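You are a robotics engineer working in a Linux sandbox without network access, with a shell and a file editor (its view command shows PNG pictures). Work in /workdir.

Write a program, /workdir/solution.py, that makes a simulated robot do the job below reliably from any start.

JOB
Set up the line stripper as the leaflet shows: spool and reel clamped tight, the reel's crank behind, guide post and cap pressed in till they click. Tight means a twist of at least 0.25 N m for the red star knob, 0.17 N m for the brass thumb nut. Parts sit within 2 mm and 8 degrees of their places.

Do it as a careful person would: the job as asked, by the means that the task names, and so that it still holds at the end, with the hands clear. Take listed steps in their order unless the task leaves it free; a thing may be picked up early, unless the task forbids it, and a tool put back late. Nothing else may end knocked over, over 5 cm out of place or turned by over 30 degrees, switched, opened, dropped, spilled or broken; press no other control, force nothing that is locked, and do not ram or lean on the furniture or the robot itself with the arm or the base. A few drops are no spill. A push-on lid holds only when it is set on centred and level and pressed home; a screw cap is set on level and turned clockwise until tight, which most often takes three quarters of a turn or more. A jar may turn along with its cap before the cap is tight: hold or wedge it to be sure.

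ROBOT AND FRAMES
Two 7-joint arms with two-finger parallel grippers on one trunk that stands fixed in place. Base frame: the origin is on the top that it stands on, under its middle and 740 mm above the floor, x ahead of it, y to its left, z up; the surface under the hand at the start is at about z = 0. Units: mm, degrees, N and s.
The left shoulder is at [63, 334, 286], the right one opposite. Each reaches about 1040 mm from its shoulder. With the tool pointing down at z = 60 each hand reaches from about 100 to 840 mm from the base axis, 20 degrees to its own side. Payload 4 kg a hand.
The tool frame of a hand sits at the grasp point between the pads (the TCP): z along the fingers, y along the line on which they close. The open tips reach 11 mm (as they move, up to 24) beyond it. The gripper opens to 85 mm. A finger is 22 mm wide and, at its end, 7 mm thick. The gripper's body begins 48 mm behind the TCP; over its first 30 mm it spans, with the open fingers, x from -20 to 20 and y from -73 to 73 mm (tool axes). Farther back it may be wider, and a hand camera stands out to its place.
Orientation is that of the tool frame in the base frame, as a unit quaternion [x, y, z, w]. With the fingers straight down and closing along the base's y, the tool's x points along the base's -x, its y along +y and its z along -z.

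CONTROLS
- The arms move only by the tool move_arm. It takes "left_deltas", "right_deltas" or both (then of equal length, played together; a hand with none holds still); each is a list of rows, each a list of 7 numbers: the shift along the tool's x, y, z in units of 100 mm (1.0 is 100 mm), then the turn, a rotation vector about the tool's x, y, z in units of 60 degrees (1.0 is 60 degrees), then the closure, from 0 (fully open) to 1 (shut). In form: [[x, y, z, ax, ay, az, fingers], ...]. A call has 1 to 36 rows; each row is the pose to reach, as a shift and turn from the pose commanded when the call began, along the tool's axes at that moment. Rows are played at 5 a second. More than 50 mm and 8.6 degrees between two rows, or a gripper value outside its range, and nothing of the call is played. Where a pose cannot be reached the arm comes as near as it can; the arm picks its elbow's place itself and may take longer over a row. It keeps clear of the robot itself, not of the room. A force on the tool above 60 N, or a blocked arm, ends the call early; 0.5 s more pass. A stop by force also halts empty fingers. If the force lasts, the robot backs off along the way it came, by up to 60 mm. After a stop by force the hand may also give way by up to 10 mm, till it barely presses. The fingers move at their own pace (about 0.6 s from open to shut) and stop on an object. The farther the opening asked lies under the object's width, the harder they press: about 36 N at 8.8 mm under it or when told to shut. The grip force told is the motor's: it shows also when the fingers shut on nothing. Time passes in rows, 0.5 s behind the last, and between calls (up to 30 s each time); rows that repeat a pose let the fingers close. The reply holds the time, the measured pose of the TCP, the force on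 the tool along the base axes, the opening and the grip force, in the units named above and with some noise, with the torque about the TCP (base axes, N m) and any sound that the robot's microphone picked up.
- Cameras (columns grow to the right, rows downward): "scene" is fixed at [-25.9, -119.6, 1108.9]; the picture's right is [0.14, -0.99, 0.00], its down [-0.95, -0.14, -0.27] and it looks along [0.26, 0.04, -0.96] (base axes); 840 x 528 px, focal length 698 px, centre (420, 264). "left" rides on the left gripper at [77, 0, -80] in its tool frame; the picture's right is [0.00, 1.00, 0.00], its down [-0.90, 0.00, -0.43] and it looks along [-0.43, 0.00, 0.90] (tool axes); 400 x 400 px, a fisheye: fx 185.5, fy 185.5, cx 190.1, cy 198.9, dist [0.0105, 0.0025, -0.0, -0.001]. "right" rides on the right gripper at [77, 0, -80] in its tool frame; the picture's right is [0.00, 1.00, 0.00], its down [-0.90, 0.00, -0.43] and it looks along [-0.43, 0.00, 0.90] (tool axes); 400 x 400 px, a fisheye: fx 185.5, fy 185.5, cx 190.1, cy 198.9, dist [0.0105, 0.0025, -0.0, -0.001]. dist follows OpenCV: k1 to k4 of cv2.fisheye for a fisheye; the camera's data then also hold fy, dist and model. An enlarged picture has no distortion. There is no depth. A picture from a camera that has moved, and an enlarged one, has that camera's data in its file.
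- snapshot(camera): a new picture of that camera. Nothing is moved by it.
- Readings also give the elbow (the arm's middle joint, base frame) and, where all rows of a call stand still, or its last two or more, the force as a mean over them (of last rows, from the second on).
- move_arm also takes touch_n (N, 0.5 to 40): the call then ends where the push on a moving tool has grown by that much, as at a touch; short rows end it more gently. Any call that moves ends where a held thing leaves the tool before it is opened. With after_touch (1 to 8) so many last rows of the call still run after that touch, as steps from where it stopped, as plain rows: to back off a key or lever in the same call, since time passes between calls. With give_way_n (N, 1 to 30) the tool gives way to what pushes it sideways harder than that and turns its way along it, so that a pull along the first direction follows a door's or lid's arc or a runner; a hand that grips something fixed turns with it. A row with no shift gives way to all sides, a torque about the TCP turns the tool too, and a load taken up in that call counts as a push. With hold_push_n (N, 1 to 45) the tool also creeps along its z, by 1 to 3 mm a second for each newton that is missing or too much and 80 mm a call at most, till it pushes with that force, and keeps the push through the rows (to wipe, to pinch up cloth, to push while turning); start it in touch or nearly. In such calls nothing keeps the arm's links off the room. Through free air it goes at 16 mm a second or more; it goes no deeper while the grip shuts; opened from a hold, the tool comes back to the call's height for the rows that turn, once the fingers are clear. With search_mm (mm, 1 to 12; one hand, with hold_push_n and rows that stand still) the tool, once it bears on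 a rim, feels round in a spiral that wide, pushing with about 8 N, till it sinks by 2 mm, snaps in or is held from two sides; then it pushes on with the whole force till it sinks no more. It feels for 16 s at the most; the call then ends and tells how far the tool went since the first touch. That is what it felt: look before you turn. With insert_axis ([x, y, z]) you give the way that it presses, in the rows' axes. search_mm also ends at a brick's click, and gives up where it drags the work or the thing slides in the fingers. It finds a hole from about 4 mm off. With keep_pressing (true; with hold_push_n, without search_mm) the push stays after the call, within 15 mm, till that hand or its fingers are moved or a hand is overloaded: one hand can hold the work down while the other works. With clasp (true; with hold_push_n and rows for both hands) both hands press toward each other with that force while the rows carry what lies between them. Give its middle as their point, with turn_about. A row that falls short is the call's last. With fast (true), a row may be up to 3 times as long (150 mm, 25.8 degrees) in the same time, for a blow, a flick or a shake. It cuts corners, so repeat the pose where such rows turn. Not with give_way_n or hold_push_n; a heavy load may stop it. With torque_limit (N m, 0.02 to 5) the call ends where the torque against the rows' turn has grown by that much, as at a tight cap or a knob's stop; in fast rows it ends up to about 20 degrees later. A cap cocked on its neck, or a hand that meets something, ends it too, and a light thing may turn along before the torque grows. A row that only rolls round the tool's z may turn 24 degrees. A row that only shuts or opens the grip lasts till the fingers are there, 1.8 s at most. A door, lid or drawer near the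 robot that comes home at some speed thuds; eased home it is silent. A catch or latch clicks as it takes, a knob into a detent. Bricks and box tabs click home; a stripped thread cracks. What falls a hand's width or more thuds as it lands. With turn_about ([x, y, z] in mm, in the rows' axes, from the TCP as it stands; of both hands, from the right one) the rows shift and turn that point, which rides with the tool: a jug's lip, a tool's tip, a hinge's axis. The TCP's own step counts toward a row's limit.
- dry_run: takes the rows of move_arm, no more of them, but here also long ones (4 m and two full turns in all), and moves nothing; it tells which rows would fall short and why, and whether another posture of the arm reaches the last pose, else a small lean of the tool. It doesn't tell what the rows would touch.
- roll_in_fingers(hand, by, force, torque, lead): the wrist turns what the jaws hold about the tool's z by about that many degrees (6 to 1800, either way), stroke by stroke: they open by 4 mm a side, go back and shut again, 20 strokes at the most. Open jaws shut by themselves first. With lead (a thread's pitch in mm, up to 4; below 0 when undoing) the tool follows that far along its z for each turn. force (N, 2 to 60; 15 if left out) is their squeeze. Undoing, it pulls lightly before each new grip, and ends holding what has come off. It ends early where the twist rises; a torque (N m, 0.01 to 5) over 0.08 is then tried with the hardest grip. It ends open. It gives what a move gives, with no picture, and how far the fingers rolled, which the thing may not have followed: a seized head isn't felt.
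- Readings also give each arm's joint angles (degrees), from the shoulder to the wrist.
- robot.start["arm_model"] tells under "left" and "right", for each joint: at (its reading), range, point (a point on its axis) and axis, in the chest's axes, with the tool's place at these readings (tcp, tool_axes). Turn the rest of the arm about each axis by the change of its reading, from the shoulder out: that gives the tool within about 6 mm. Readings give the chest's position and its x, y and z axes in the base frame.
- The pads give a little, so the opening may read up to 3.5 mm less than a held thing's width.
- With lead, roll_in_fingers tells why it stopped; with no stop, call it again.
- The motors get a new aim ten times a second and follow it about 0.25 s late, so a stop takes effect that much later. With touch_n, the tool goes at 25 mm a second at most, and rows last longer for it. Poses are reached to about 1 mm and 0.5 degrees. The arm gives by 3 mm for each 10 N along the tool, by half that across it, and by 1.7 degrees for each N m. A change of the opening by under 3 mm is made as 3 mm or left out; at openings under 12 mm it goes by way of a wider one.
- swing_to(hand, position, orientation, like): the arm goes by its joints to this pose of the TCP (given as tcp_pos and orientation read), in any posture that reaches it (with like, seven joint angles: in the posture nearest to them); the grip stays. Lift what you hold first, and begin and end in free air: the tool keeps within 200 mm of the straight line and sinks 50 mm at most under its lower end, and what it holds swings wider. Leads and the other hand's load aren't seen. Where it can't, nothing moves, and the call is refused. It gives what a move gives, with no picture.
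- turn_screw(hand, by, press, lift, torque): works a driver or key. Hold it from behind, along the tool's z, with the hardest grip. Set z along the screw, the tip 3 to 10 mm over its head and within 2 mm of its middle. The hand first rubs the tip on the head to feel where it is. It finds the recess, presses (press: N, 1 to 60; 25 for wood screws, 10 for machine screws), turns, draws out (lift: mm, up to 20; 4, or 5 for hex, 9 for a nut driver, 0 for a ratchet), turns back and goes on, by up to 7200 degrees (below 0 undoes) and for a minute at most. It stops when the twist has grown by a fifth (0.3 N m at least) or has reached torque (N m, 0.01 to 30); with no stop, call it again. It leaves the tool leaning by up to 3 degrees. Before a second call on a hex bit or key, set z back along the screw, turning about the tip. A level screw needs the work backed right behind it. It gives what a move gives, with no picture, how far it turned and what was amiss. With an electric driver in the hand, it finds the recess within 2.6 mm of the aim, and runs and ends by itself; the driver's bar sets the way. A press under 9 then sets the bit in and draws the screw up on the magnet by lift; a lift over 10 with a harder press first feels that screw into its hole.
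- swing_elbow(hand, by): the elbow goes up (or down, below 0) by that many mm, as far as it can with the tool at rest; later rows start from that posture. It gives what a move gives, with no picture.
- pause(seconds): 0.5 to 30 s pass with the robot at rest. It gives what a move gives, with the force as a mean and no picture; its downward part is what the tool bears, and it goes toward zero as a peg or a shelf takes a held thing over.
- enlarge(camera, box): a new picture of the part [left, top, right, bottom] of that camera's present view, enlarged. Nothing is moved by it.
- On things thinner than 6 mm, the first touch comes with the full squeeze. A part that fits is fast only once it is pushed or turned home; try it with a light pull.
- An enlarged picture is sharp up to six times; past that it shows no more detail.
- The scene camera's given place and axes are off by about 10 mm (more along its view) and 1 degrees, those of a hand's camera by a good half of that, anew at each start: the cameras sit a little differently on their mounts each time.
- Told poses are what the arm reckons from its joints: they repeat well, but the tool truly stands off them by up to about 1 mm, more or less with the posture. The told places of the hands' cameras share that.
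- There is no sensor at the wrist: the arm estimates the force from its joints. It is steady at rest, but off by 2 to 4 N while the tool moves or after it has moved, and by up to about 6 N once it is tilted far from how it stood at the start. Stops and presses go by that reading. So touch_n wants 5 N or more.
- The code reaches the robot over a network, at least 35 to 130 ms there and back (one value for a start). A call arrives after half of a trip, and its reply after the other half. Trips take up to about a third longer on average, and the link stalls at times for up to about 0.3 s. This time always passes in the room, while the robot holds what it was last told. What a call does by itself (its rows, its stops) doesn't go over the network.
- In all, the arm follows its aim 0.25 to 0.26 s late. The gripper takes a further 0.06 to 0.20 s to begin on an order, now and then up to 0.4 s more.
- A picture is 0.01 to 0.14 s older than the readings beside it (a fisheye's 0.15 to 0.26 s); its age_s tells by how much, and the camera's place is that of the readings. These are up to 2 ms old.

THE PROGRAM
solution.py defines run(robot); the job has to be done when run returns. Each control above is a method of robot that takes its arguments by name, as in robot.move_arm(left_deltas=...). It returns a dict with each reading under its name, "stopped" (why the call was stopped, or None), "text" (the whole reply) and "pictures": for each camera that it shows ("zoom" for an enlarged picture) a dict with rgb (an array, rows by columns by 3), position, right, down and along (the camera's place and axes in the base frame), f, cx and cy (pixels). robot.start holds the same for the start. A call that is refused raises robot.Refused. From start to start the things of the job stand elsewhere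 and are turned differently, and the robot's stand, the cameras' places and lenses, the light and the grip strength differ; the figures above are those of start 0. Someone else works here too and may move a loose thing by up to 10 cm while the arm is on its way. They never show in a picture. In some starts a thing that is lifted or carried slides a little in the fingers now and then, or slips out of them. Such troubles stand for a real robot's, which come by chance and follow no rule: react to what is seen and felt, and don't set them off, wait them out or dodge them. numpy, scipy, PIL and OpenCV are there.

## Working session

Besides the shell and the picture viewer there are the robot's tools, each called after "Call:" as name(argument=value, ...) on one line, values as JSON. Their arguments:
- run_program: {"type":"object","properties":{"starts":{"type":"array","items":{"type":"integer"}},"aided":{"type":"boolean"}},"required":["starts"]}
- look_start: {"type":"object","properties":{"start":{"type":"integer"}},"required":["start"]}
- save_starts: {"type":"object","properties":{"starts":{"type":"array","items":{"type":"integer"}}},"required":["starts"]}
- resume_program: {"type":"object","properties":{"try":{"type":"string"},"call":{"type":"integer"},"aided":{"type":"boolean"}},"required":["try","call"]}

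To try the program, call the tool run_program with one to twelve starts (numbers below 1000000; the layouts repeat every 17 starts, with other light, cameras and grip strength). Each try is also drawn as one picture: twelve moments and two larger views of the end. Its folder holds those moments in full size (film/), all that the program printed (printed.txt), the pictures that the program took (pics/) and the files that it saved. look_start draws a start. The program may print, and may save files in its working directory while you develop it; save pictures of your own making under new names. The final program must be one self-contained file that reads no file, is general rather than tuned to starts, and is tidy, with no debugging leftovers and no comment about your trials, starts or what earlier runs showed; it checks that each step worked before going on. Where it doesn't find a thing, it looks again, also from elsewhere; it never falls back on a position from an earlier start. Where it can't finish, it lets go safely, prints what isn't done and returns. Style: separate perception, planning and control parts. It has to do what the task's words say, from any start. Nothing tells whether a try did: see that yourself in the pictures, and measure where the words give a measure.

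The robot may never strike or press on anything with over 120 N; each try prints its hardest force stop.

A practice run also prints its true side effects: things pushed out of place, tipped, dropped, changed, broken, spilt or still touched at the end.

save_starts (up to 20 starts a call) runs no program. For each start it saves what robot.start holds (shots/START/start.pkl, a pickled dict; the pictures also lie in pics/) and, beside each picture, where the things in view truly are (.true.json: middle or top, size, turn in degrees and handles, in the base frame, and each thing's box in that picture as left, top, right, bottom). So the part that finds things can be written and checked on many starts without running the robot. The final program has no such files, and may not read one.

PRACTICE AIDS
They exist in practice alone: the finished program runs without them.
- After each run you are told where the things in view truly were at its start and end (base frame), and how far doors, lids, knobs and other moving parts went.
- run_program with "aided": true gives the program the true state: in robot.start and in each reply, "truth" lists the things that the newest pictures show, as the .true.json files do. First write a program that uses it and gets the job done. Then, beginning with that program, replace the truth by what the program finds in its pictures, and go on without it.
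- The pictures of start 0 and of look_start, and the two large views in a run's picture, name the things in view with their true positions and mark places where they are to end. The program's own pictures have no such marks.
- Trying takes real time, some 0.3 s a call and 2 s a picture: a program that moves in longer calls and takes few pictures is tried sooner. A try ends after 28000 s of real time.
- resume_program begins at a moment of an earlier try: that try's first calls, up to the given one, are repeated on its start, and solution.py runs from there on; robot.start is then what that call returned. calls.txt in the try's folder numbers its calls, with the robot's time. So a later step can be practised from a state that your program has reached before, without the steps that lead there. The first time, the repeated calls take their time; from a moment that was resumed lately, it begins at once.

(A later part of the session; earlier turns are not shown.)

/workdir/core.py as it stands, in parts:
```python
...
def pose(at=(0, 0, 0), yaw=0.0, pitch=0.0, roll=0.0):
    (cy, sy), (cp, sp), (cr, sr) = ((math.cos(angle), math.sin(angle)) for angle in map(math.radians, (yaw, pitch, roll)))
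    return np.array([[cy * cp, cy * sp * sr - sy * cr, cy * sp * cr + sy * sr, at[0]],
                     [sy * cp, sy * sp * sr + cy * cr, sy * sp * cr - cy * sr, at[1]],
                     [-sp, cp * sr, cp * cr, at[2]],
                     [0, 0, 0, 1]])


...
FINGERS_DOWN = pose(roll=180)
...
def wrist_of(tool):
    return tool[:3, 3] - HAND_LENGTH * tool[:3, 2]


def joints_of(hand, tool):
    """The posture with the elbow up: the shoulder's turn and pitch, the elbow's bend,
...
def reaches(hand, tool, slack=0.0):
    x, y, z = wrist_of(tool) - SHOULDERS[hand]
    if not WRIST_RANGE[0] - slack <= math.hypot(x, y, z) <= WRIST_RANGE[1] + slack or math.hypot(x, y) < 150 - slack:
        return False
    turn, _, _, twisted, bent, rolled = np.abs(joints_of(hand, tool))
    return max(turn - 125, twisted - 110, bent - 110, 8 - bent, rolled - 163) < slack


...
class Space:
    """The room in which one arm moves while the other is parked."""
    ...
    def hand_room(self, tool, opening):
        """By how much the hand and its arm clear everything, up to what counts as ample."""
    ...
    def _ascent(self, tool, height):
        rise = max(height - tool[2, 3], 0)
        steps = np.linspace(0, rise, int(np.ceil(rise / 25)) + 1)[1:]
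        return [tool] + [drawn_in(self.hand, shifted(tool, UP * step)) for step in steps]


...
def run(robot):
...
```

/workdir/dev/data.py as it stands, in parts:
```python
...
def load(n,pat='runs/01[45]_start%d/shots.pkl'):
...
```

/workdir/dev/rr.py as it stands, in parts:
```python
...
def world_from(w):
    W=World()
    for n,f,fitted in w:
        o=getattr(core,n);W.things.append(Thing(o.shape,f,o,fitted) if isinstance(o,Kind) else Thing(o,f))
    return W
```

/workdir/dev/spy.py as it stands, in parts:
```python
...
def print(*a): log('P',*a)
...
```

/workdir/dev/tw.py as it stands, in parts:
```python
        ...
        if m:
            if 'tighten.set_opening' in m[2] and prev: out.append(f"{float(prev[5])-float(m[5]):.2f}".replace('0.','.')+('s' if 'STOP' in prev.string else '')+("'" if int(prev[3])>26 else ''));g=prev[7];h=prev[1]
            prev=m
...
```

```bash
cd /workdir && cat dev/nutexp.py; grep " X " runs/019_*/log.txt | cut -c1-330
```

```text
def _exp(r,t,arm,kind,axis,st,free):
    if kind is not NUT: return
    _exp.n=getattr(_exp,'n',0)+1
    if _exp.n<2 or tilt_of(st.start)<179: return
    R=_R[0]
    def yaw():
        arm.come_to_rest();arm.camera.close(arm.tool,axis,30,Solids());return _truth(kind.name,axis)
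    reach_down(arm,st.start);log('X',yaw())
    for rep in range(4):
        o=[]
        for closed in (1,0):
            arm.opening=0 if closed else st.opening
            arm.play([arm.aim]+screw_rows(st.start,axis,0,24,1,6));o.append(arm.torque[2]);arm.come_to_rest();o.append(arm.torque[2]);arm.set_opening(st.opening);o.append(arm.torque[2])
            arm.play(screw_rows(st.start,axis,24,0,1,8))
        log('X',*o)
    log('X',yaw())
    for tq in (.2,.3):
        r=R.roll_in_fingers(hand=arm.hand,by=40,force=60,torque=tq,lead=1);arm._read(r);log('X',tq,r['text'][:330].replace('\n',' '),r['stopped'],yaw())
    arm.follow([backed(st.start,HOVER)],15)
_wrap(None,'tighten',_exp)
runs/019_start14/log.txt:1507 X truth [260. -87. 45.] y0.0 t0
runs/019_start14/log.txt:1518 X 0.31 0.32 -0.05 0.05 0.06 0.04
runs/019_start14/log.txt:1528 X 0.61 0.48 0.21 0.18 0.16 0.17
runs/019_start14/log.txt:1539 X 0.33 0.39 -0.01 0.00 0.01 0.01
runs/019_start14/log.txt:1550 X 0.39 0.33 -0.02 0.15 0.18 0.17
runs/019_start14/log.txt:1551 X truth [260. -87. 45.] y-1.0 t0
runs/019_start14/log.txt:1574 X 0.20 clock: 1572.6 left_tcp_pos: [261.3, -86.3, 65.9] left_orientation: [0.969, 0.248, 0.002, 0.001] left_contact_force: [-0.1, -0.6, 0.1] left_mean force: [-0.18, -0.57, 0.12] left_torque: [0.16, -0.22, -0.15] left_width: 37.7 left_gripper_force: 0.0 left_joint angles: [91.4, 43.9, 42.8, 103.2, -
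runs/019_start14/log.txt:1589 X 0.30 clock: 1587.8 left_tcp_pos: [261.6, -86.8, 65.5] left_orientation: [0.997, 0.082, 0.002, 0.002] left_contact_force: [-1.3, -1.2, 0.9] left_mean force: [-1.22, -1.18, 0.91] left_torque: [0.22, -0.18, 0.0] left_width: 36.5 left_gripper_force: 0.0 left_joint angles: [87.9, 42.2, 36.8, 103.0, -33
runs/019_start16/log.txt:1587 X truth [210. -237. 45.] y56.0 t0
runs/019_start16/log.txt:1599 X 0.28 0.01 -0.03 -0.03 -0.03 -0.03
runs/019_start16/log.txt:1610 X 0.23 0.23 -0.04 -0.06 -0.08 -0.08
runs/019_start16/log.txt:1621 X 0.29 -0.11 -0.02 0.04 0.04 0.04
runs/019_start16/log.txt:1632 X 0.27 0.10 0.01 -0.04 -0.05 -0.05
runs/019_start16/log.txt:1633 X truth [210. -237. 45.] y55.0 t0
runs/019_start16/log.txt:1650 X 0.20 clock: 1648.8 left_tcp_pos: [208.9, -236.6, 65.3] left_orientation: [0.978, -0.209, -0.001, 0.0] left_contact_force: [-0.1, -2.0, 0.0] left_mean force: [-0.03, -1.5, -0.28] left_torque: [0.05, -0.15, -0.02] left_width: 37.3 left_gripper_force: 0.0 left_joint angles: [84.1, 51.4, 17.6, 73.9, -
runs/019_start16/log.txt:1657 X 0.30 clock: 1655.8 left_tcp_pos: [209.5, -235.8, 64.7] left_orientation: [0.848, -0.53, 0.0, 0.001] left_contact_force: [-0.7, 0.7, 1.0] left_mean force: [-0.65, 0.7, 0.88] left_torque: [-0.03, -0.23, -0.06] left_width: 37.5 left_gripper_force: 0.0 left_joint angles: [76.7, 50.6, 3.2, 73.9, -3.0, 
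runs/019_start2/log.txt:1541 X truth [260. -187. 45.] y-25.0 t0
runs/019_start2/log.txt:1552 X 0.33 0.43 0.22 0.15 0.15 0.15
runs/019_start2/log.txt:1563 X 0.40 0.13 0.23 0.14 0.15 0.15
runs/019_start2/log.txt:1574 X 0.31 0.35 0.15 0.33 0.31 0.31
runs/019_start2/log.txt:1585 X 0.32 0.24 0.23 0.17 0.17 0.17
runs/019_start2/log.txt:1586 X truth [260. -187. 45.] y-26.0 t0
runs/019_start2/log.txt:1599 X 0.20 clock: 1598.3 left_tcp_pos: [350.2, 479.6, 420.4] left_orientation: [1.0, -0.001, 0.0, 0.002] left_contact_force: [-0.2, -1.1, -0.6] left_mean force: [-0.19, -1.06, -0.55] left_torque: [0.01, -0.35, -0.14] left_width: 31.2 left_gripper_force: 0.0 left_joint angles: [-23.8, 1.8, 4.0, 84.0, -0.2
runs/019_start2/log.txt:1616 X 0.30 clock: 1614.7 left_tcp_pos: [350.2, 479.6, 420.4] left_orientation: [1.0, -0.001, 0.0, 0.002] left_contact_force: [-0.2, -1.1, -0.6] left_mean force: [-0.21, -1.11, -0.65] left_torque: [0.01, -0.34, -0.16] left_width: 31.2 left_gripper_force: 0.0 left_joint angles: [-23.8, 1.8, 4.0, 84.0, -0.2
runs/019_start3/log.txt:1780 X truth [260. -237. 45.] y117.0 t0
runs/019_start3/log.txt:1792 X 0.32 0.27 0.04 0.06 0.05 0.05
runs/019_start3/log.txt:1803 X 0.51 0.47 -0.06 0.23 0.23 0.22
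runs/019_start3/log.txt:1814 X 0.13 0.22 0.06 0.00 -0.01 0.00
runs/019_start3/log.txt:1825 X 0.30 -0.02 0.17 0.07 -0.13 -0.12
runs/019_start3/log.txt:1826 X truth [260. -237. 45.] y116.0 t0
runs/019_start3/log.txt:1840 X 0.20 clock: 1838.6 left_tcp_pos: [259.8, -237.4, 65.3] left_orientation: [0.967, 0.255, 0.0, -0.002] left_contact_force: [0.1, -1.9, 1.4] left_mean force: [-0.11, -1.29, 1.13] left_torque: [0.11, -0.1, 0.08] left_width: 37.4 left_gripper_force: 0.1 left_joint angles: [99.3, 69.4, 72.2, 70.5, -64.2,
runs/019_start3/log.txt:1847 X 0.30 clock: 1846.3 left_tcp_pos: [259.9, -237.1, 64.8] left_orientation: [0.996, -0.091, 0.001, -0.002] left_contact_force: [-1.7, -0.7, 0.5] left_mean force: [-1.35, -0.29, 0.46] left_torque: [0.12, -0.13, 0.02] left_width: 37.4 left_gripper_force: 0.1 left_joint angles: [91.9, 59.1, 46.6, 70.3, -
```

```bash
cd /workdir && grep " X 0.[23]0 clock" runs/019_*/log.txt | sed 's/clock.*joint angles//' | cut -c1-300; sed -i 's/tighten.set_opening/stroke.set_opening/' dev/tw.py; cat dev/tw.py; python3 dev/tw.py 019 | cut -c1-400; grep -h HEARD runs/019_*/log.txt | cut -c1-150
```

```text
runs/019_start14/log.txt:1574 X 0.20 : [91.4, 43.9, 42.8, 103.2, -38.8, 48.4, -58.5] left_elbow: [60.1, the twist at the wrist rose to the torque asked for truth [260. -87. 45.] y-1.0 t0
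runs/019_start14/log.txt:1589 X 0.30 : [87.9, 42.2, 36.8, 103.0, -33.8, 46.0, -43.4] left_elbow: [77.0, 4 the twist at the wrist rose to the torque asked for truth [260. -87. 45.] y-1.0 t0
runs/019_start16/log.txt:1650 X 0.20 : [84.1, 51.4, 17.6, 73.9, -16.4, 57.2, -39.8] left_elbow: [99.0, None truth [210. -237. 45.] y55.0 t0
runs/019_start16/log.txt:1657 X 0.30 : [76.7, 50.6, 3.2, 73.9, -3.0, 55.4, -8.9] left_elbow: [140.1, 14.2, None truth [210. -237. 45.] y55.0 t0
runs/019_start2/log.txt:1599 X 0.20 : [-23.8, 1.8, 4.0, 84.0, -0.2, 94.4, 27.9] left_elbow: [70.1, 340 the twist at the wrist rose to the torque asked for truth [260. -187. 45.] y-26.0 t0
runs/019_start2/log.txt:1616 X 0.30 : [-23.8, 1.8, 4.0, 84.0, -0.2, 94.4, 27.9] left_elbow: [70.1, 340 None truth [260. -187. 45.] y-26.0 t0
runs/019_start3/log.txt:1840 X 0.20 : [99.3, 69.4, 72.2, 70.5, -64.2, 81.4, -63.6] left_elbow: [6.0, -62. the twist at the wrist rose to the torque asked for truth [260. -237. 45.] y116.0 t0
runs/019_start3/log.txt:1847 X 0.30 : [91.9, 59.1, 46.6, 70.3, -42.1, 67.7, -33.9] left_elbow: [55.9 None truth [260. -237. 45.] y116.0 t0
import re,sys,glob
for d in sorted(glob.glob(f'runs/{sys.argv[1]}_start*')):
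    prev=None;out=[]
    for l in open(d+'/log.txt'):
        m=re.search(r'c\d+ (\w) (\S+) (\d+) .* y(\S+) t.* tq (\S+) w(\S+) g(\d+)',l)
        if m:
            if 'stroke.set_opening' in m[2] and prev: out.append(f"{float(prev[5])-float(m[5]):.2f}".replace('0.','.')+('s' if 'STOP' in prev.string else '')+("'" if int(prev[3])>26 else ''));g=prev[7];h=prev[1]
            prev=m
        if 'twist of' in l or 'REFUSED' in l:
            print(d[5:],l.split()[0],'knob' if 'knob' in l else 'nut',h,'g',g,' '.join(out if 'knob' not in l or len(sys.argv)>2 else []));out=[]
019_start0 625 knob l g 35 
019_start14 568 knob l g 42 
019_start14 1233 nut l g 42 .01 .00 .04 .01 .02 .04 .02 .05 .00 .01 .02 .06 .24 .19
019_start14 1590 nut l g 42 .12 .01 -.16 .19 -.06 .04 .03 .11 .04 -.04 .11 .04 .18 .40 .19
019_start16 686 knob l g 44 
019_start16 1368 nut l g 44 -.04 .03 .13 .02 -.11 -.02 -.03 .08 .02 -.07 .06 .08 .29 .25
019_start16 1660 nut l g 44 .00 -.02 .03 .04 -.02 .01 .07 .05 .01 .10 .02 .24 .26
019_start2 577 knob l g 39 
019_start2 1323 nut l g 39 .02 -.10 -.10 .08 .01 -.08 .05 .07 -.05 .04 .18 .14 .06 .22 .32
019_start2 1618 nut r g 38 .00 .02 .03 .02 .04 .00 .03 .00 .03 -.01 .03 .14 .26 .24
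019_start3 639 knob l g 40 
019_start3 1010 nut l g 40 
019_start3 1561 nut r g 41 .06 .09 -.02 .02 .14 -.14 .01 .02 .01 .00 .01 .11 .18 .15 .14 .01 .19 .33
019_start3 1850 nut l g 41 .00 -.04 .30 .07 -.09 .04 .12 .02 .02 -.11 .02 .38 .23
019_start4 713 knob l g 37 
019_start4 858 nut l g 37 
019_start4 1424 nut l g 38 -.15 -.03 .00 .00 -.03 -.08 -.02 -.02 .04 -.03 -.11 .21 .12 .01 .28 .27
019_start4 1665 nut r g 38 -.03 .00 .05 .03 -.06 .03 .00 -.02 .03 .01 .03 .02 .04 .03 .03 .19 .33
706 c341 l _fasten.press_home 3 [330. 50. 146.7] y-150.0 t0.2 f [-2. 2. 23.] tq -0.06 w0.0 g26 q3 2 HEARD snap 
644 c320 l _fasten.press_home 3 [331.1 150.2 146.6] y-90.2 t0.2 f [-5. 2. 31.] tq -0.09 w0.0 g32 q3 -2 HEARD snap 
778 c392 r _fasten.press_home 3 [330.1 151.3 150.5] y-179.9 t0.5 f [-4. -5. 20.] tq 0.00 w0.0 g32 q3 2 HEARD snap 
767 c374 l _fasten.press_home 3 [279.4 -0.6 146.7] y-119.9 t0.5 f [-1. 3. 13.] tq 0.07 w0.0 g34 q3 -1 HEARD snap 
909 c451 r _fasten.press_home 3 [278.6 0.9 150.3] y30.1 t0.3 f [-3. -4. 17.] tq 0.04 w0.0 g34 q3 2 HEARD snap 
658 c327 l _fasten.press_home 3 [330.6 49.5 147.1] y-150.2 t0.4 f [-2. 5. 30.] tq 0.04 w0.0 g29 q3 2 HEARD snap 
862 c440 r _fasten.press_home 3 [330. 50.2 150.7] y30.0 t0.2 f [-2. -2. 18.] tq 0.07 w0.0 g29 q3 0 HEARD snap 
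723 c351 l _fasten.press_home 3 [330.6 -0.9 146.8] y-120.1 t0.2 f [-4. 3. 20.] tq 0.18 w0.0 g31 q3 0 HEARD snap 
1111 c535 l _fasten.press_home 3 [330. -0.8 150.6] y30.0 t0.1 f [-5. 4. 25.] tq 0.14 w0.0 g31 q3 -0 HEARD snap 
808 c398 l _fasten.press_home 3 [330.2 -150.5 146.8] y-90.2 t0.5 f [-5. 7. 28.] tq 0.09 w0.0 g28 q3 -1 HEARD snap 
1015 c501 l _fasten.press_home 3 [330.2 -150.3 150.5] y-0.1 t0.3 f [-3. 3. 17.] tq -0.08 w0.0 g28 q3 0 HEARD snap 
```

```bash
cd /workdir && cat dev/rr.py; cat lg.sh; cat sum.sh; grep -n "c416\|c417" runs/019_start0/log.txt; ls runs/019_start0 | head -20; cat runs/019_start0/calls.txt | tail -3 | cut -c1-300
```

```text
# replay helpers for spy runs
from dev.data import *
import core
class Run:
    def __init__(s,run,start):
        s.dir=f'runs/{run:03d}_start{start}';D=pickle.load(open(s.dir+'/run.pkl','rb'));s.events=D['events'];s.cams={}
        for h,(c,b) in D['cams'].items():
            k=s.cams[h]=Camera.__new__(Camera);k.hand=h;k.correction=c;k.balance=b
        files=sorted(glob.glob(s.dir+'/pics/*_zoom.png'),key=lambda f:int(f.split('/')[-1].split('_')[0]))
        s.pics={p['call']:(p,f) for p,f in zip(D['pics'],files)}
    def view(s,call):
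        p,f=s.pics[call];v=View(dict(p,rgb=cv2.imread(f)[:,:,::-1]),s.cams[p['hand']],joined(arm_solids(h,*x) for h,x in p['state'].items()));v.pic=p;v.call=call;return v
    def ev(s,what,name=''): return [e for e in s.events if e[0]==what and name in str(e[1])]
def world_from(w):
    W=World()
    for n,f,fitted in w:
        o=getattr(core,n);W.things.append(Thing(o.shape,f,o,fitted) if isinstance(o,Kind) else Thing(o,f))
    return W
# usage: sh lg.sh RUN START T0 T1 [pattern]
awk -v a=$3 -v b=$4 '$1+0>=a && $1+0<=b' runs/$1_start$2/log.txt | grep -v "go.swing\|go.follow" | grep -E "${5:-.}" | sed -E 's/stopped( in row [0-9]+)? \((left|right) hand\): (the )?//; s/force on the tool changed.*/touch/; s/; the comm.*//; s/(silver drive|cream take-up|black clamp|red star|steel guide|brass guide|blue roller|small braid|black foot|brass thumb) //g; s/\. /  /g; s/\.\]/]/g; s/ +/ /g; s/ \]/]/g' | cut -c1-190
# usage: sh sum.sh RUN  -> compact progress of each start
for d in runs/$1_start*; do echo "== $d"; grep -E '^[0-9]+ (P|M|!)' $d/log.txt | sed -E 's/ P / /; s/The [a-z]+ [a-z-]+ ([a-z]+) is fitted\./+\1/; s/Trying again: (the )?//; s/The [a-z]+ [a-z]+ ([a-z]+) has taken a twist of/tw/; s/ N m\.//; s/Traceback.*//; s/(silver drive|cream take-up|black clamp|red star|steel guide|brass guide|blue roller|small braid|black foot|brass thumb) //g' | awk '{t=$1;$1="";if($0==p){n++}else{if(n>1)printf "x%d",n; printf " |%s%s",t,$0;n=1};p=$0} END{print ""}' | cut -c1-${2:-1500}; done
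378:836 c416 l let_go.set_opening 2 [334.2 -52.2 37.9] y-105.5 t49.4 f [2. -1. 1.] tq 0.11 w36.8 g0 q3 -0 
379:838 c417 l let_go.follow 5 [323.5 -92.4 74. ] y-105.7 t49.4 f [1. -0. 2.] tq -0.03 w36.8 g0 q3 -0 
calls.txt
film
film.png
log.txt
pics
printed.txt
run.pkl
solution.py
415 835.0 s move_arm
416 836.2 s move_arm
417 838.0 s move_arm
```

```bash
cd /workdir && cat > tmp/t.py <<'E'
from dev.rr import *
R=Run(19,0);st=R.ev('state');print([(e[1]) for e in st])
W=world_from(st[-1][2])
sp=Space('left',W)
T=pose((323.5,-92.4,74))@pose(yaw=-105.7)@FINGERS_DOWN@pose(pitch=-49.4)
print(wrist_of(T),joints_of('left',T),sp.hand_room(T,37))
for t in sp._ascent(T,400): print(t[:3,3],joints_of('left',t).round(),reaches('left',t,5),round(sp.hand_room(t,37),1))
E
./py tmp/t.py; sh lg.sh 019 3 781 1113 | grep -v come_to_rest | cut -c1-170
```

```text
[112, 143, 174, 211, 299, 342, 417, 417, 417, 417, 417, 417, 417]
[ 259.91 -318.63 275.41] [-72.87 71.59 45.61 25.31 105.66 30.05] 18.53974066225395
[323.5 -92.4 74. ] [-73. 72. 46. 25. 106. 30.] True 18.5
[323.5 -92.4 97.29] [-73. 70. 46. 26. 107. 31.] True 11.8
[323.5 -92.4 120.57] [-73. 68. 45. 26. 109. 32.] True -6.7
[323.5 -92.4 143.86] [-73. 66. 45. 26. 112. 33.] True -19.9
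[323.5 -92.4 167.14] [-73. 65. 44. 27. 114. 34.] True -22.7
[323.5 -92.4 190.43] [-73. 63. 42. 27. 116. 36.] False -22.7
[323.5 -92.4 213.71] [-73. 62. 40. 28. 119. 37.] False -22.7
[323.5 -92.4 237. ] [-73. 61. 38. 29. 122. 39.] False -22.7
[323.5 -92.4 260.29] [-73. 60. 35. 30. 125. 41.] False -22.7
[323.5 -92.4 283.57] [-73. 60. 32. 31. 128. 43.] False -22.7
[323.5 -92.4 306.86] [-73. 60. 28. 33. 132. 46.] False -22.7
[323.5 -92.4 330.14] [-73. 61. 22. 36. 136. 50.] False -22.7
[321.55 -86.08 353.43] [-73. 60. 20. 38. 138. 53.] False -16.3
[318.67 -76.73 376.71] [-73. 58. 20. 39. 140. 55.] False -6.8
[315.5 -66.44 400. ] [-73. 56. 20. 41. 141. 57.] False 3.6
781 F roller [329.9 -0.5 101.2] y-75.1 t0.0 s 0.68 truth [330 0 101] y58.0 t0 [378, 381]
781 STATE 381
781 P The roller is fitted.
793 F cap [444.4 -167.4 7.5] y-176.1 t180.0 s 0.66 truth [445 -167 8] y130.0 t180 [384, 387]
793 T cap 1s None
793 T cap 5s right 39 o32 [444.4 -151.7 26.8] y-90.1 t55.0 -> [356.5 -90.1 39.7] y-30.0 t35.0
793 T cap 0s right 53 o32 [324 -77.1 42.8] y144.5 t42.3 -> [353.6 -94.2 37.8] y135.0 t50.0
793 T cap 2s right 39 o32 [444.4 -151.7 26.8] y-90.1 t55.0 -> [439.5 -217.2 27.7] y-60.0 t35.0
793 T cap 1s right 36 o32 [422.6 -188.1 28.6] y120.0 t35.0 -> [421.5 -214.9 24.8] y60.0 t55.0
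793 T cap 2s right 39 o32 [444.4 -151.7 26.8] y-90.1 t55.0 -> [349.5 -187.2 39.7] y-60.0 t35.0
793 T cap 0s right 36 o32 [331.6 -156.3 40] y-60.0 t40.0 -> [347.8 -184.3 38.8] y-60.0 t50.0
816 c391 r _take.set_opening 1 [350 -510.5 419.9] y0.1 t0.1 f [3 -0 -0] tq -0.01 w32.0 g0 q3 2 
829 C True [444.4 -167.2 7.5] y-173.8 t180.0
834 c397 r reach_down.feel 21 [443.9 -151.2 26.6] y-90.3 t55.0 f [1 1 0] tq -0.25 w32.0 g0 q3 4 
835 c398 r grip.set_opening 2 [444.1 -151.2 26.7] y-90.3 t55.0 f [0 1 2] tq -0.25 w17.9 g41 q3 4 
835 H cap d [-5.9 -0.2 10.1] [-0.6 12.9 -0.9] s 0.40 at [444.2 -172.1 -3.1] truth [444 -167 8] y130.0 t180 399
838 c400 r lift.feel 10 [444.5 -151.9 51.9] y-90.3 t55.0 f [2 1 -2] tq -0.39 w17.9 g41 q3 3 
851 H cap d [0.6 0.2 -1.3] [0.5 -1 0.4] s 0.26 at [334.2 -161.2 43.2] truth [339 -170 46] y-136.0 t78 406
852 c407 r _put.follow 3 [350.1 -189 46.1] y-61.0 t48.0 f [0 0 1] tq 0.13 w17.6 g41 q3 -2 
855 c408 r lower.feel 15 [350.4 -189.3 36.2] y-61.2 t47.9 f [-0 2 0] tq 0.14 w17.6 g41 q3 -2 STOP touch
856 c409 r let_go.set_opening 2 [350.4 -189.3 36.2] y-61.2 t47.9 f [-0 2 0] tq 0.13 w25.0 g0 q3 -2 
867 F cap [342 -174.8 23.4] y171.0 t134.2 s 0.07 truth [331 -149 20] y144.0 t180 [413, 416]
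885 S cap 1s [331 -149 20] 0.41
905 F cap [330.9 -149.5 19.5] y90.0 t180.0 s 0.60 truth [331 -149 20] y144.0 t180 [434, 437, 441]
905 P Trying again: the cap was no longer in its place.
915 F cap [330.9 -149.5 19.5] y77.5 t180.0 s 0.67 truth [331 -149 20] y144.0 t180 [444, 447]
915 T cap 1s None
915 T cap 4s right 39 o32 [338.8 -163.1 38.8] y-59.8 t55.0 -> [356.5 -105.1 39.7] y150.0 t35.0
915 T cap 0s right 52 o32 [324 -92.1 42.8] y144.5 t42.3 -> [353.6 -109.2 37.8] y135.0 t50.0
915 T cap 2s right 39 o32 [338.8 -163.1 38.8] y-59.8 t55.0 -> [339.8 -166.1 39.7] y-90.0 t35.0
915 T cap 0s right 36 o32 [339.8 -203.1 39.7] y-90.0 t50.0 -> [339.8 -169.8 40.2] y-90.0 t40.0
915 T cap 2s right 39 o32 [338.8 -163.1 38.8] y-59.8 t55.0 -> [429.8 -181.1 27.7] y-90.0 t35.0
915 T cap 0s right 36 o32 [429.8 -214.8 28.6] y-90.0 t35.0 -> [421.5 -214.9 24.8] y60.0 t55.0
926 c448 r _take.set_opening 1 [355.7 -106.3 124.1] y60.1 t19.9 f [1 1 -1] tq -0.22 w31.6 g0 q3 -1 
931 C True [331.1 -149.5 19.5] y101.3 t180.0
936 c453 r reach_down.feel 21 [338.8 -163.4 39.1] y-59.9 t54.9 f [0 1 0] tq -0.01 w31.6 g0 q3 -3 
938 c454 r grip.set_opening 2 [338.8 -163.4 39.1] y-59.9 t54.9 f [0 1 0] tq -0.01 w17.9 g41 q3 -3 
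938 H cap d [-12.4 -0.3 17.1] [-0 0.8 0.1] s 0.60 at [320.4 -131.2 19.8] truth [331 -150 20] y144.0 t180 455
940 c456 r lift.feel 10 [338.7 -163.4 64.2] y-59.9 t54.9 f [-0 1 -2] tq 0.00 w17.9 g41 q3 -2 
954 H cap d [-0.2 -0 0.5] [0.2 1.1 -0.3] s 0.64 at [430.4 -200.4 10.2] truth [430 -200 32] y-180.0 t90 461
955 c462 r _put.follow 3 [430.1 -180.8 38.1] y-89.8 t35.2 f [1 -1 0] tq -0.17 w17.9 g41 q3 3 
958 c463 r lower.feel 15 [429.8 -180.8 26] y-89.8 t35.2 f [1 1 2] tq -0.18 w17.9 g41 q3 4 STOP touch
959 c464 r let_go.set_opening 2 [429.9 -180.8 26] y-89.8 t35.2 f [1 0 2] tq -0.18 w25.4 g0 q3 4 
976 F cap [431.6 -197.7 9] y60.5 t90.0 s 0.56 truth [432 -200 9] y-180.0 t90 [468, 471]
976 T cap 0s None
976 T cap 0s right 45 o32 [431.7 -213 28.5] y90.5 t40.0 -> [339.8 -99.9 37.8] y-90.0 t50.0
976 T cap 8s left 17 o32 [339.8 -80.4 39.9] y-30.0 t0.0 -> [329.8 -0.4 138.7] y-30.0 t0.0
976 T cap 0s right 47 o32 [431.7 -213 28.5] y-89.5 t40.0 -> [429.8 -181 25.8] y-90.0 t50.0
976 T cap 6s right 18 o32 [429.8 -200.5 27.9] y-90.0 t0.0 -> [329.8 -0.4 138.7] y-30.0 t0.0
991 c472 r _take.set_opening 1 [454.8 -157.1 117] y60.0 t20.0 f [1 1 0] tq -0.06 w32.4 g0 q3 -2 
1000 C True [431.6 -197.6 9] y60.5 t90.0
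1005 c476 r reach_down.feel 21 [432 -212.7 28.6] y90.6 t40.1 f [-0 -2 -0] tq -0.05 w32.4 g0 q3 -4 
1006 c477 r grip.set_opening 2 [431.9 -212.8 28.6] y90.6 t40.1 f [-0 -2 -0] tq -0.05 w17.6 g41 q3 -4 
1006 H cap d [-13.7 -0.1 17.4] [0 0.4 -0] s 0.69 at [431.7 -196.9 -13.1] truth [432 -200 9] y-180.0 t90 478
1009 c479 r lift.feel 10 [431.9 -213.2 53.7] y90.7 t40.1 f [-2 0 -2] tq -0.02 w17.6 g41 q3 -3 
1010 !REFUSED 481 swing_to it found no way there; nothing moved {'hand': 'right', 'position': [339.7998807033349, -100.18230358823004, 73.46171649870269], 'like': [-1.488
1015 c482 r swing.swing 0 [384.4 -143.3 74.7] y0.9 t47.2 f [-0 1 -1] tq -0.10 w17.6 g41 q3 -1 
1020 c483 r swing.swing 0 [339.8 -100.8 73.2] y-90.0 t50.0 f [1 -1 -2] tq 0.16 w17.6 g41 q3 0 
1022 H cap d [-1.6 0.2 2.5] [-0.8 2.3 1] s 0.50 at [339.6 -55 41.3] truth [340 -80 45] y56.0 t0 486
1024 c487 r _put.follow 3 [339.7 -99.9 47.5] y-89.9 t50.1 f [-1 0 1] tq -0.13 w17.6 g41 q3 0 
1027 c488 r lower.feel 15 [339.4 -100.8 36] y-89.9 t50.1 f [1 1 -0] tq -0.07 w17.6 g41 q3 1 STOP touch
1029 c489 r let_go.set_opening 2 [339.4 -100.7 35.9] y-89.9 t50.1 f [1 2 -1] tq -0.04 w25.0 g0 q3 1 
1042 F cap [341.1 -79.1 19.5] y-119.9 t0.0 s 0.73 truth [342 -79 20] y56.0 t0 [494, 497]
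1042 T cap 4s left 17 o32 [341.1 -79.1 39.9] y-29.9 t0.0 -> [329.8 -0.4 141.7] y-30.0 t0.0
1057 c501 l _take.set_opening 1 [350.1 480 420] y0.1 t0.2 f [-0 -2 1] tq 0.08 w32.0 g0 q3 7 
1063 C True [341.1 -79.1 19.5] y-119.9 t0.0
1068 c506 l reach_down.feel 21 [341 -79.3 39.9] y-29.8 t0.2 f [-1 -2 2] tq 0.25 w32.0 g0 q3 -1 
1069 c507 l grip.set_opening 2 [340.9 -79.3 39.9] y-29.8 t0.2 f [-1 -2 2] tq 0.25 w17.9 g41 q3 -1 
1069 H cap d [-0.3 -0.3 0.5] [-0 -0.2 -0] s 0.48 at [340.7 -78.8 19] truth [341 -79 20] y55.0 t0 508
1072 c509 l lift.feel 10 [341.2 -79.1 64.9] y-29.8 t0.2 f [-1 -3 0] tq -0.01 w17.9 g41 q3 -1 
1076 H cap d [-0.9 0.1 0.2] [0 -0.6 0] s 0.48 at [329.1 0 149.8] truth [330 -1 151] y55.0 t0 513
1078 c514 l _put.follow 3 [329.8 -1 161.4] y-29.8 t0.2 f [-0 -2 2] tq 0.10 w17.9 g42 q3 -2 
1082 c515 l lower.feel 23 [329.7 -0.4 141.1] y-29.8 t0.2 f [-1 -1 1] tq 0.47 w17.9 g41 q3 -2 STOP touch
1084 c516 l let_go.set_opening 2 [329.7 -0.4 141] y-29.8 t0.2 f [-1 -1 0] tq 0.48 w25.0 g0 q3 -2 
1093 F cap [329.8 -0.5 121.2] y-119.7 t0.0 s 0.72 truth [330 0 121] y55.0 t0 [520, 523]
1094 c524 l _fasten.set_opening 1 [338.5 48.8 225.2] y79.9 t20.0 f [-1 -2 1] tq -0.10 w0.0 g33 q3 1 
1099 c527 l _fasten.press_home 2 [329.8 -0.3 177.9] y30.0 t0.3 f [-1 -1 0] tq 0.17 w0.0 g33 q3 0 
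1102 c528 l press_home.feel 19 [329.7 -0.4 152.5] y30.0 t0.3 f [-1 -1 1] tq 0.09 w0.0 g31 q3 0 STOP touch
1104 c529 l _fasten.press_home 3 [329.7 -0.5 152.3] y30.0 t0.3 f [-1 -1 5] tq 0.09 w0.0 g31 q3 0 
1105 c530 l _fasten.press_home 3 [329.8 -0.5 152.2] y30.0 t0.4 f [-2 0 9] tq 0.10 w0.0 g32 q3 0 
1106 c531 l _fasten.press_home 3 [329.8 -0.5 152.1] y30.0 t0.4 f [-2 1 13] tq 0.10 w0.0 g31 q3 0 
1107 c532 l _fasten.press_home 3 [329.9 -0.5 152] y30.0 t0.4 f [-3 2 17] tq 0.10 w0.0 g31 q3 0 
1108 c533 l _fasten.press_home 3 [329.9 -0.3 151.6] y30.0 t0.4 f [-4 3 21] tq 0.09 w0.0 g31 q3 0 
1110 c534 l _fasten.press_home 3 [330.1 -0.5 151.5] y30.0 t0.1 f [-5 4 23] tq 0.06 w0.0 g31 q3 -0 
1111 c535 l _fasten.press_home 3 [330 -0.8 150.6] y30.0 t0.1 f [-5 4 25] tq 0.14 w0.0 g31 q3 -0 HEARD snap 
1113 c536 l _fasten.press_home 9 [330.5 -0.5 198.2] y30.1 t0.4 f [-1 -2 1] tq 0.10 w0.0 g32 q3 -0 
1113 STATE 536
1113 P The cap is fitted.
```

```bash
cd /workdir && cat > tmp/t.py <<'E'
from dev.rr import *
R=Run(19,3)
ims=[cv2.imread(R.pics[c][1]) for c in (399,455,461,478,486,468,471,494)]
ims=[cv2.resize(i,(400,400)) for i in ims]
cv2.imwrite('tmp/a.png',np.vstack([np.hstack(ims[:4]),np.hstack(ims[4:])]))
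E
./py tmp/t.py; python3 -c "
import json
for t in json.load(open('shots/2/pics/000_scene.true.json'))if isinstance(json.load(open('shots/2/pics/000_scene.true.json')),list) else json.load(open('shots/2/pics/000_scene.true.json'))['things']:
    print(t['name'],t.get('size'))
"
```

```text
silver drive plate [56.0, 56.0, 10.0]
cream take-up spool [104.0, 104.0, 80.0]
black clamp disc [56.0, 56.0, 10.0]
brass guide roller [30.0, 30.0, 20.0]
small braid reel [124.0, 112.0, 98.0]
black foot clamp [56.0, 22.0, 10.0]
black foot clamp [56.0, 22.0, 10.0]
red star knob [44.0, 40.0, 16.0]
steel guide post [16.0, 16.0, 105.0]
blue roller cap [18.0, 18.0, 15.0]
brass thumb nut [25.0, 25.0, 14.0]
brass thumb nut [25.0, 25.0, 14.0]
leaflet [420.0, 193.0, 265.0]
parts board [210.0, 56.0, 30.0]
parts board [200.0, 250.0, 16.0]
```

View /workdir/tmp/a.png

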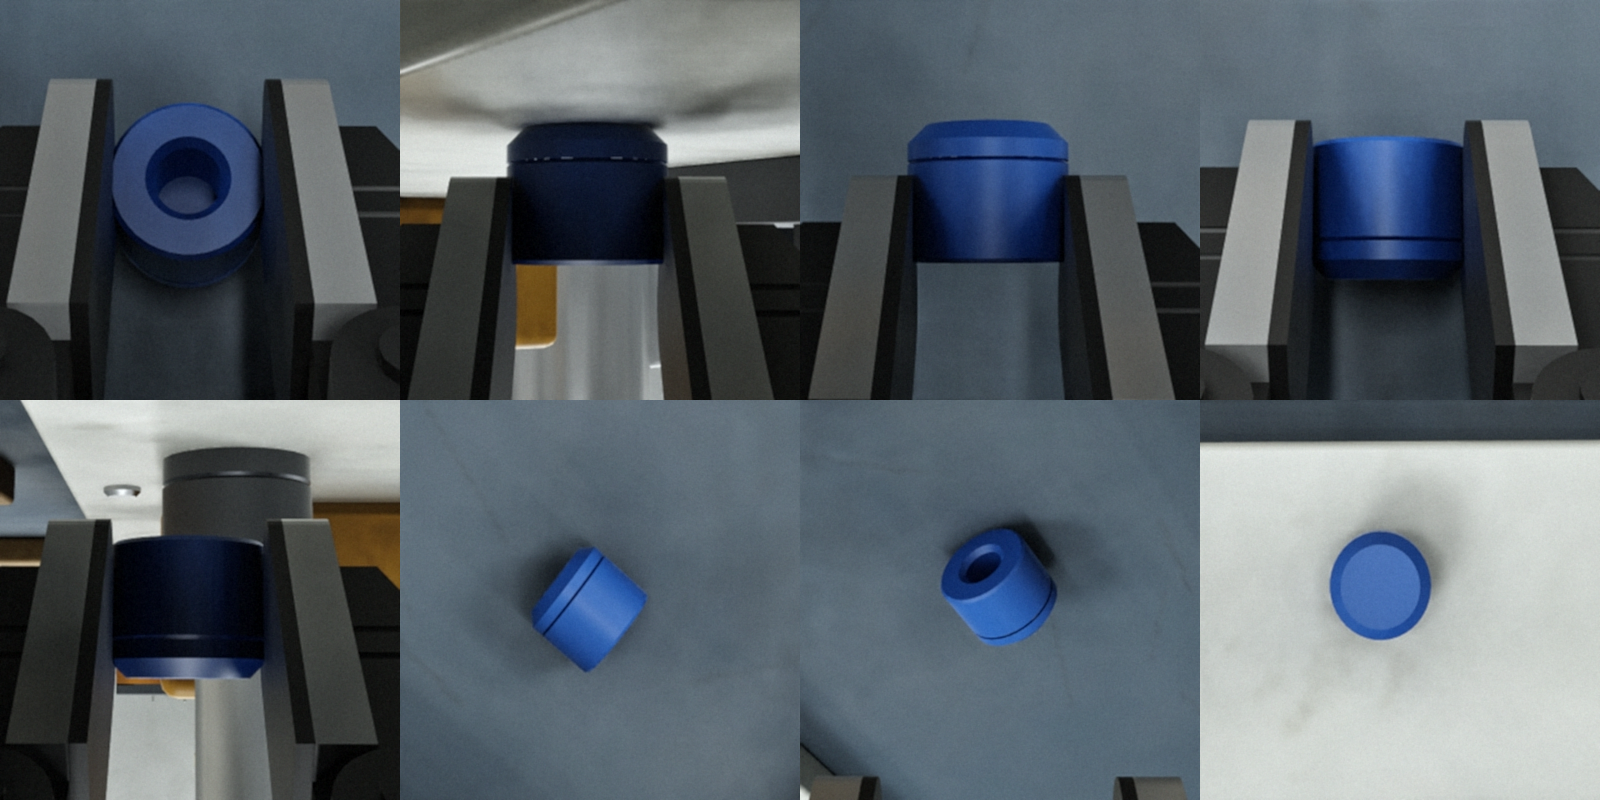

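```bash
cd /workdir && cat > dev/tr.py <<'E'
# usage: tr.py RUN name-substring starts... : truth history of a part
import sys,pickle,numpy as np
for s in sys.argv[3:]:
    D=pickle.load(open(f'runs/{sys.argv[1]}_start{s}/run.pkl','rb'));seen=set();out=[]
    for p in D['pics']:
        for t in p['truth'] or []:
            k=(tuple(int(x) for x in t['centre']),int(t['yaw']),int(t['tilt']))
            if sys.argv[2] in t['name'] and k not in seen: seen.add(k);out.append(f"c{p['call']}{k[0]}y{k[1]}t{k[2]}".replace(' ',''))
    print(s,*out)
E
python3 dev/tr.py 019 "foot clamp" 4 2 3 14 16; python3 dev/tr.py 019 reel 4 2 3 14 16; sh lg.sh 019 4 1140 1700 "T strokes|F |STATE"
```

```text
4 c5(382,-511,15)y-88t0 c5(369,-594,15)y-10t0 c555(260,-223,72)y-90t0 c562(260,-223,33)y-90t0 c586(260,-387,72)y-89t0 c593(260,-387,33)y-90t0 c789(261,-387,33)y-84t0
2 c5(429,-317,15)y-91t0 c5(428,-413,15)y-91t0 c521(260,-23,72)y-90t0 c528(260,-23,33)y-90t0 c547(427,-413,15)y-91t0 c553(260,-187,69)y-90t0 c560(260,-186,33)y-90t0 c652(261,-23,33)y-90t0
3 c5(369,-401,15)y-94t0 c5(362,-497,15)y-94t0 c592(260,-73,72)y-90t0 c599(260,-73,33)y-90t0 c623(260,-237,72)y-90t0 c633(260,-237,33)y-89t0
14 c5(220,-242,15)y-86t0 c5(226,-338,15)y-86t0 c442(460,-200,25)y-90t0 c449(461,-200,5)y-90t0 c459(460,-200,5)y-89t0 c465(260,78,72)y-90t0 c472(260,77,33)y-90t0 c497(460,-199,25)y0t0 c504(461,-200,5)y0t0 c514(460,-199,5)y0t0 c520(261,-87,72)y90t0 c527(260,-86,33)y90t0 c731(260,-86,33)y91t0
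16 c5(309,-381,15)y77t0 c5(315,-462,15)y-92t0 c507(209,-71,72)y90t0 c517(210,-73,33)y89t0 c540(380,-244,27)y-60t0 c547(380,-244,5)y-60t0 c562(379,-245,5)y-60t0 c568(209,-237,72)y-90t0 c575(210,-237,33)y-90t0
4 c5(527,-537,59)y34t0 c525(278,-305,98)y-90t0 c532(278,-305,71)y-90t0 c789(277,-304,71)y-90t0
2 c5(568,-356,59)y123t0 c483(567,-355,59)y123t0 c490(278,-105,97)y-90t0 c497(278,-105,71)y-90t0
3 c5(472,-436,59)y-94t0 c561(278,-155,98)y-90t0 c568(278,-155,71)y-90t0 c729(278,-155,71)y-89t0 c819(277,-155,71)y-90t0
14 c5(351,-262,59)y51t0 c406(352,-262,59)y51t0 c412(278,-4,98)y-90t0 c419(278,-4,71)y-90t0 c731(278,-5,71)y-91t0
16 c5(460,-419,59)y121t0 c473(227,-154,98)y-90t0 c483(228,-154,71)y-90t0 c751(227,-155,71)y-90t0 c788(227,-154,71)y-90t0
1140 F clamp [260.1 -223.4 33] y90.4 t0.0 s 0.59 truth [260 -223 33] y-90.0 t0 [562, 565]
1140 STATE 565
1151 F clamp [368.9 -594.2 15] y-10.4 t0.0 s 0.68 truth [369 -594 15] y-10.0 t0 [570, 573]
1193 F clamp [260.2 -387 33] y-90.0 t0.0 s 0.54 truth [260 -387 33] y-90.0 t0 [593, 596]
1193 STATE 596
1204 F nut [191.1 -682.6 7] y0.0 t0.0 s 0.75 truth [191 -683 7] y-13.0 t0 [600, 603]
1253 F nut [260.6 -222.9 51.7] y60.0 t0.0 s 0.71 truth [260 -223 51] y47.0 t0 [624, 627]
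1253 T strokes ('left', '[260.3 -223 65.6] y30.0 t0.0', 180)
1440 F nut [259.9 -223 44.6] y30.8 t0.0 s 0.69 truth [260 -223 45] y35.0 t0 [690, 693]
1440 STATE 693
1456 F nut [306.4 -699.4 7] y0.0 t0.0 s 0.65 truth [306 -699 7] y72.0 t0 [699, 702]
1494 F nut [260.1 -387.4 50.9] y0.1 t0.0 s 0.61 truth [260 -387 51] y73.0 t0 [722, 727]
1494 T strokes ('right', '[263.5 -384 67.2] y45.1 t10.0', 120)
1673 F nut [260.4 -387.2 45.5] y45.4 t0.0 s 0.65 truth [260 -387 45] y73.0 t0 [789, 792]
1673 STATE 792
```

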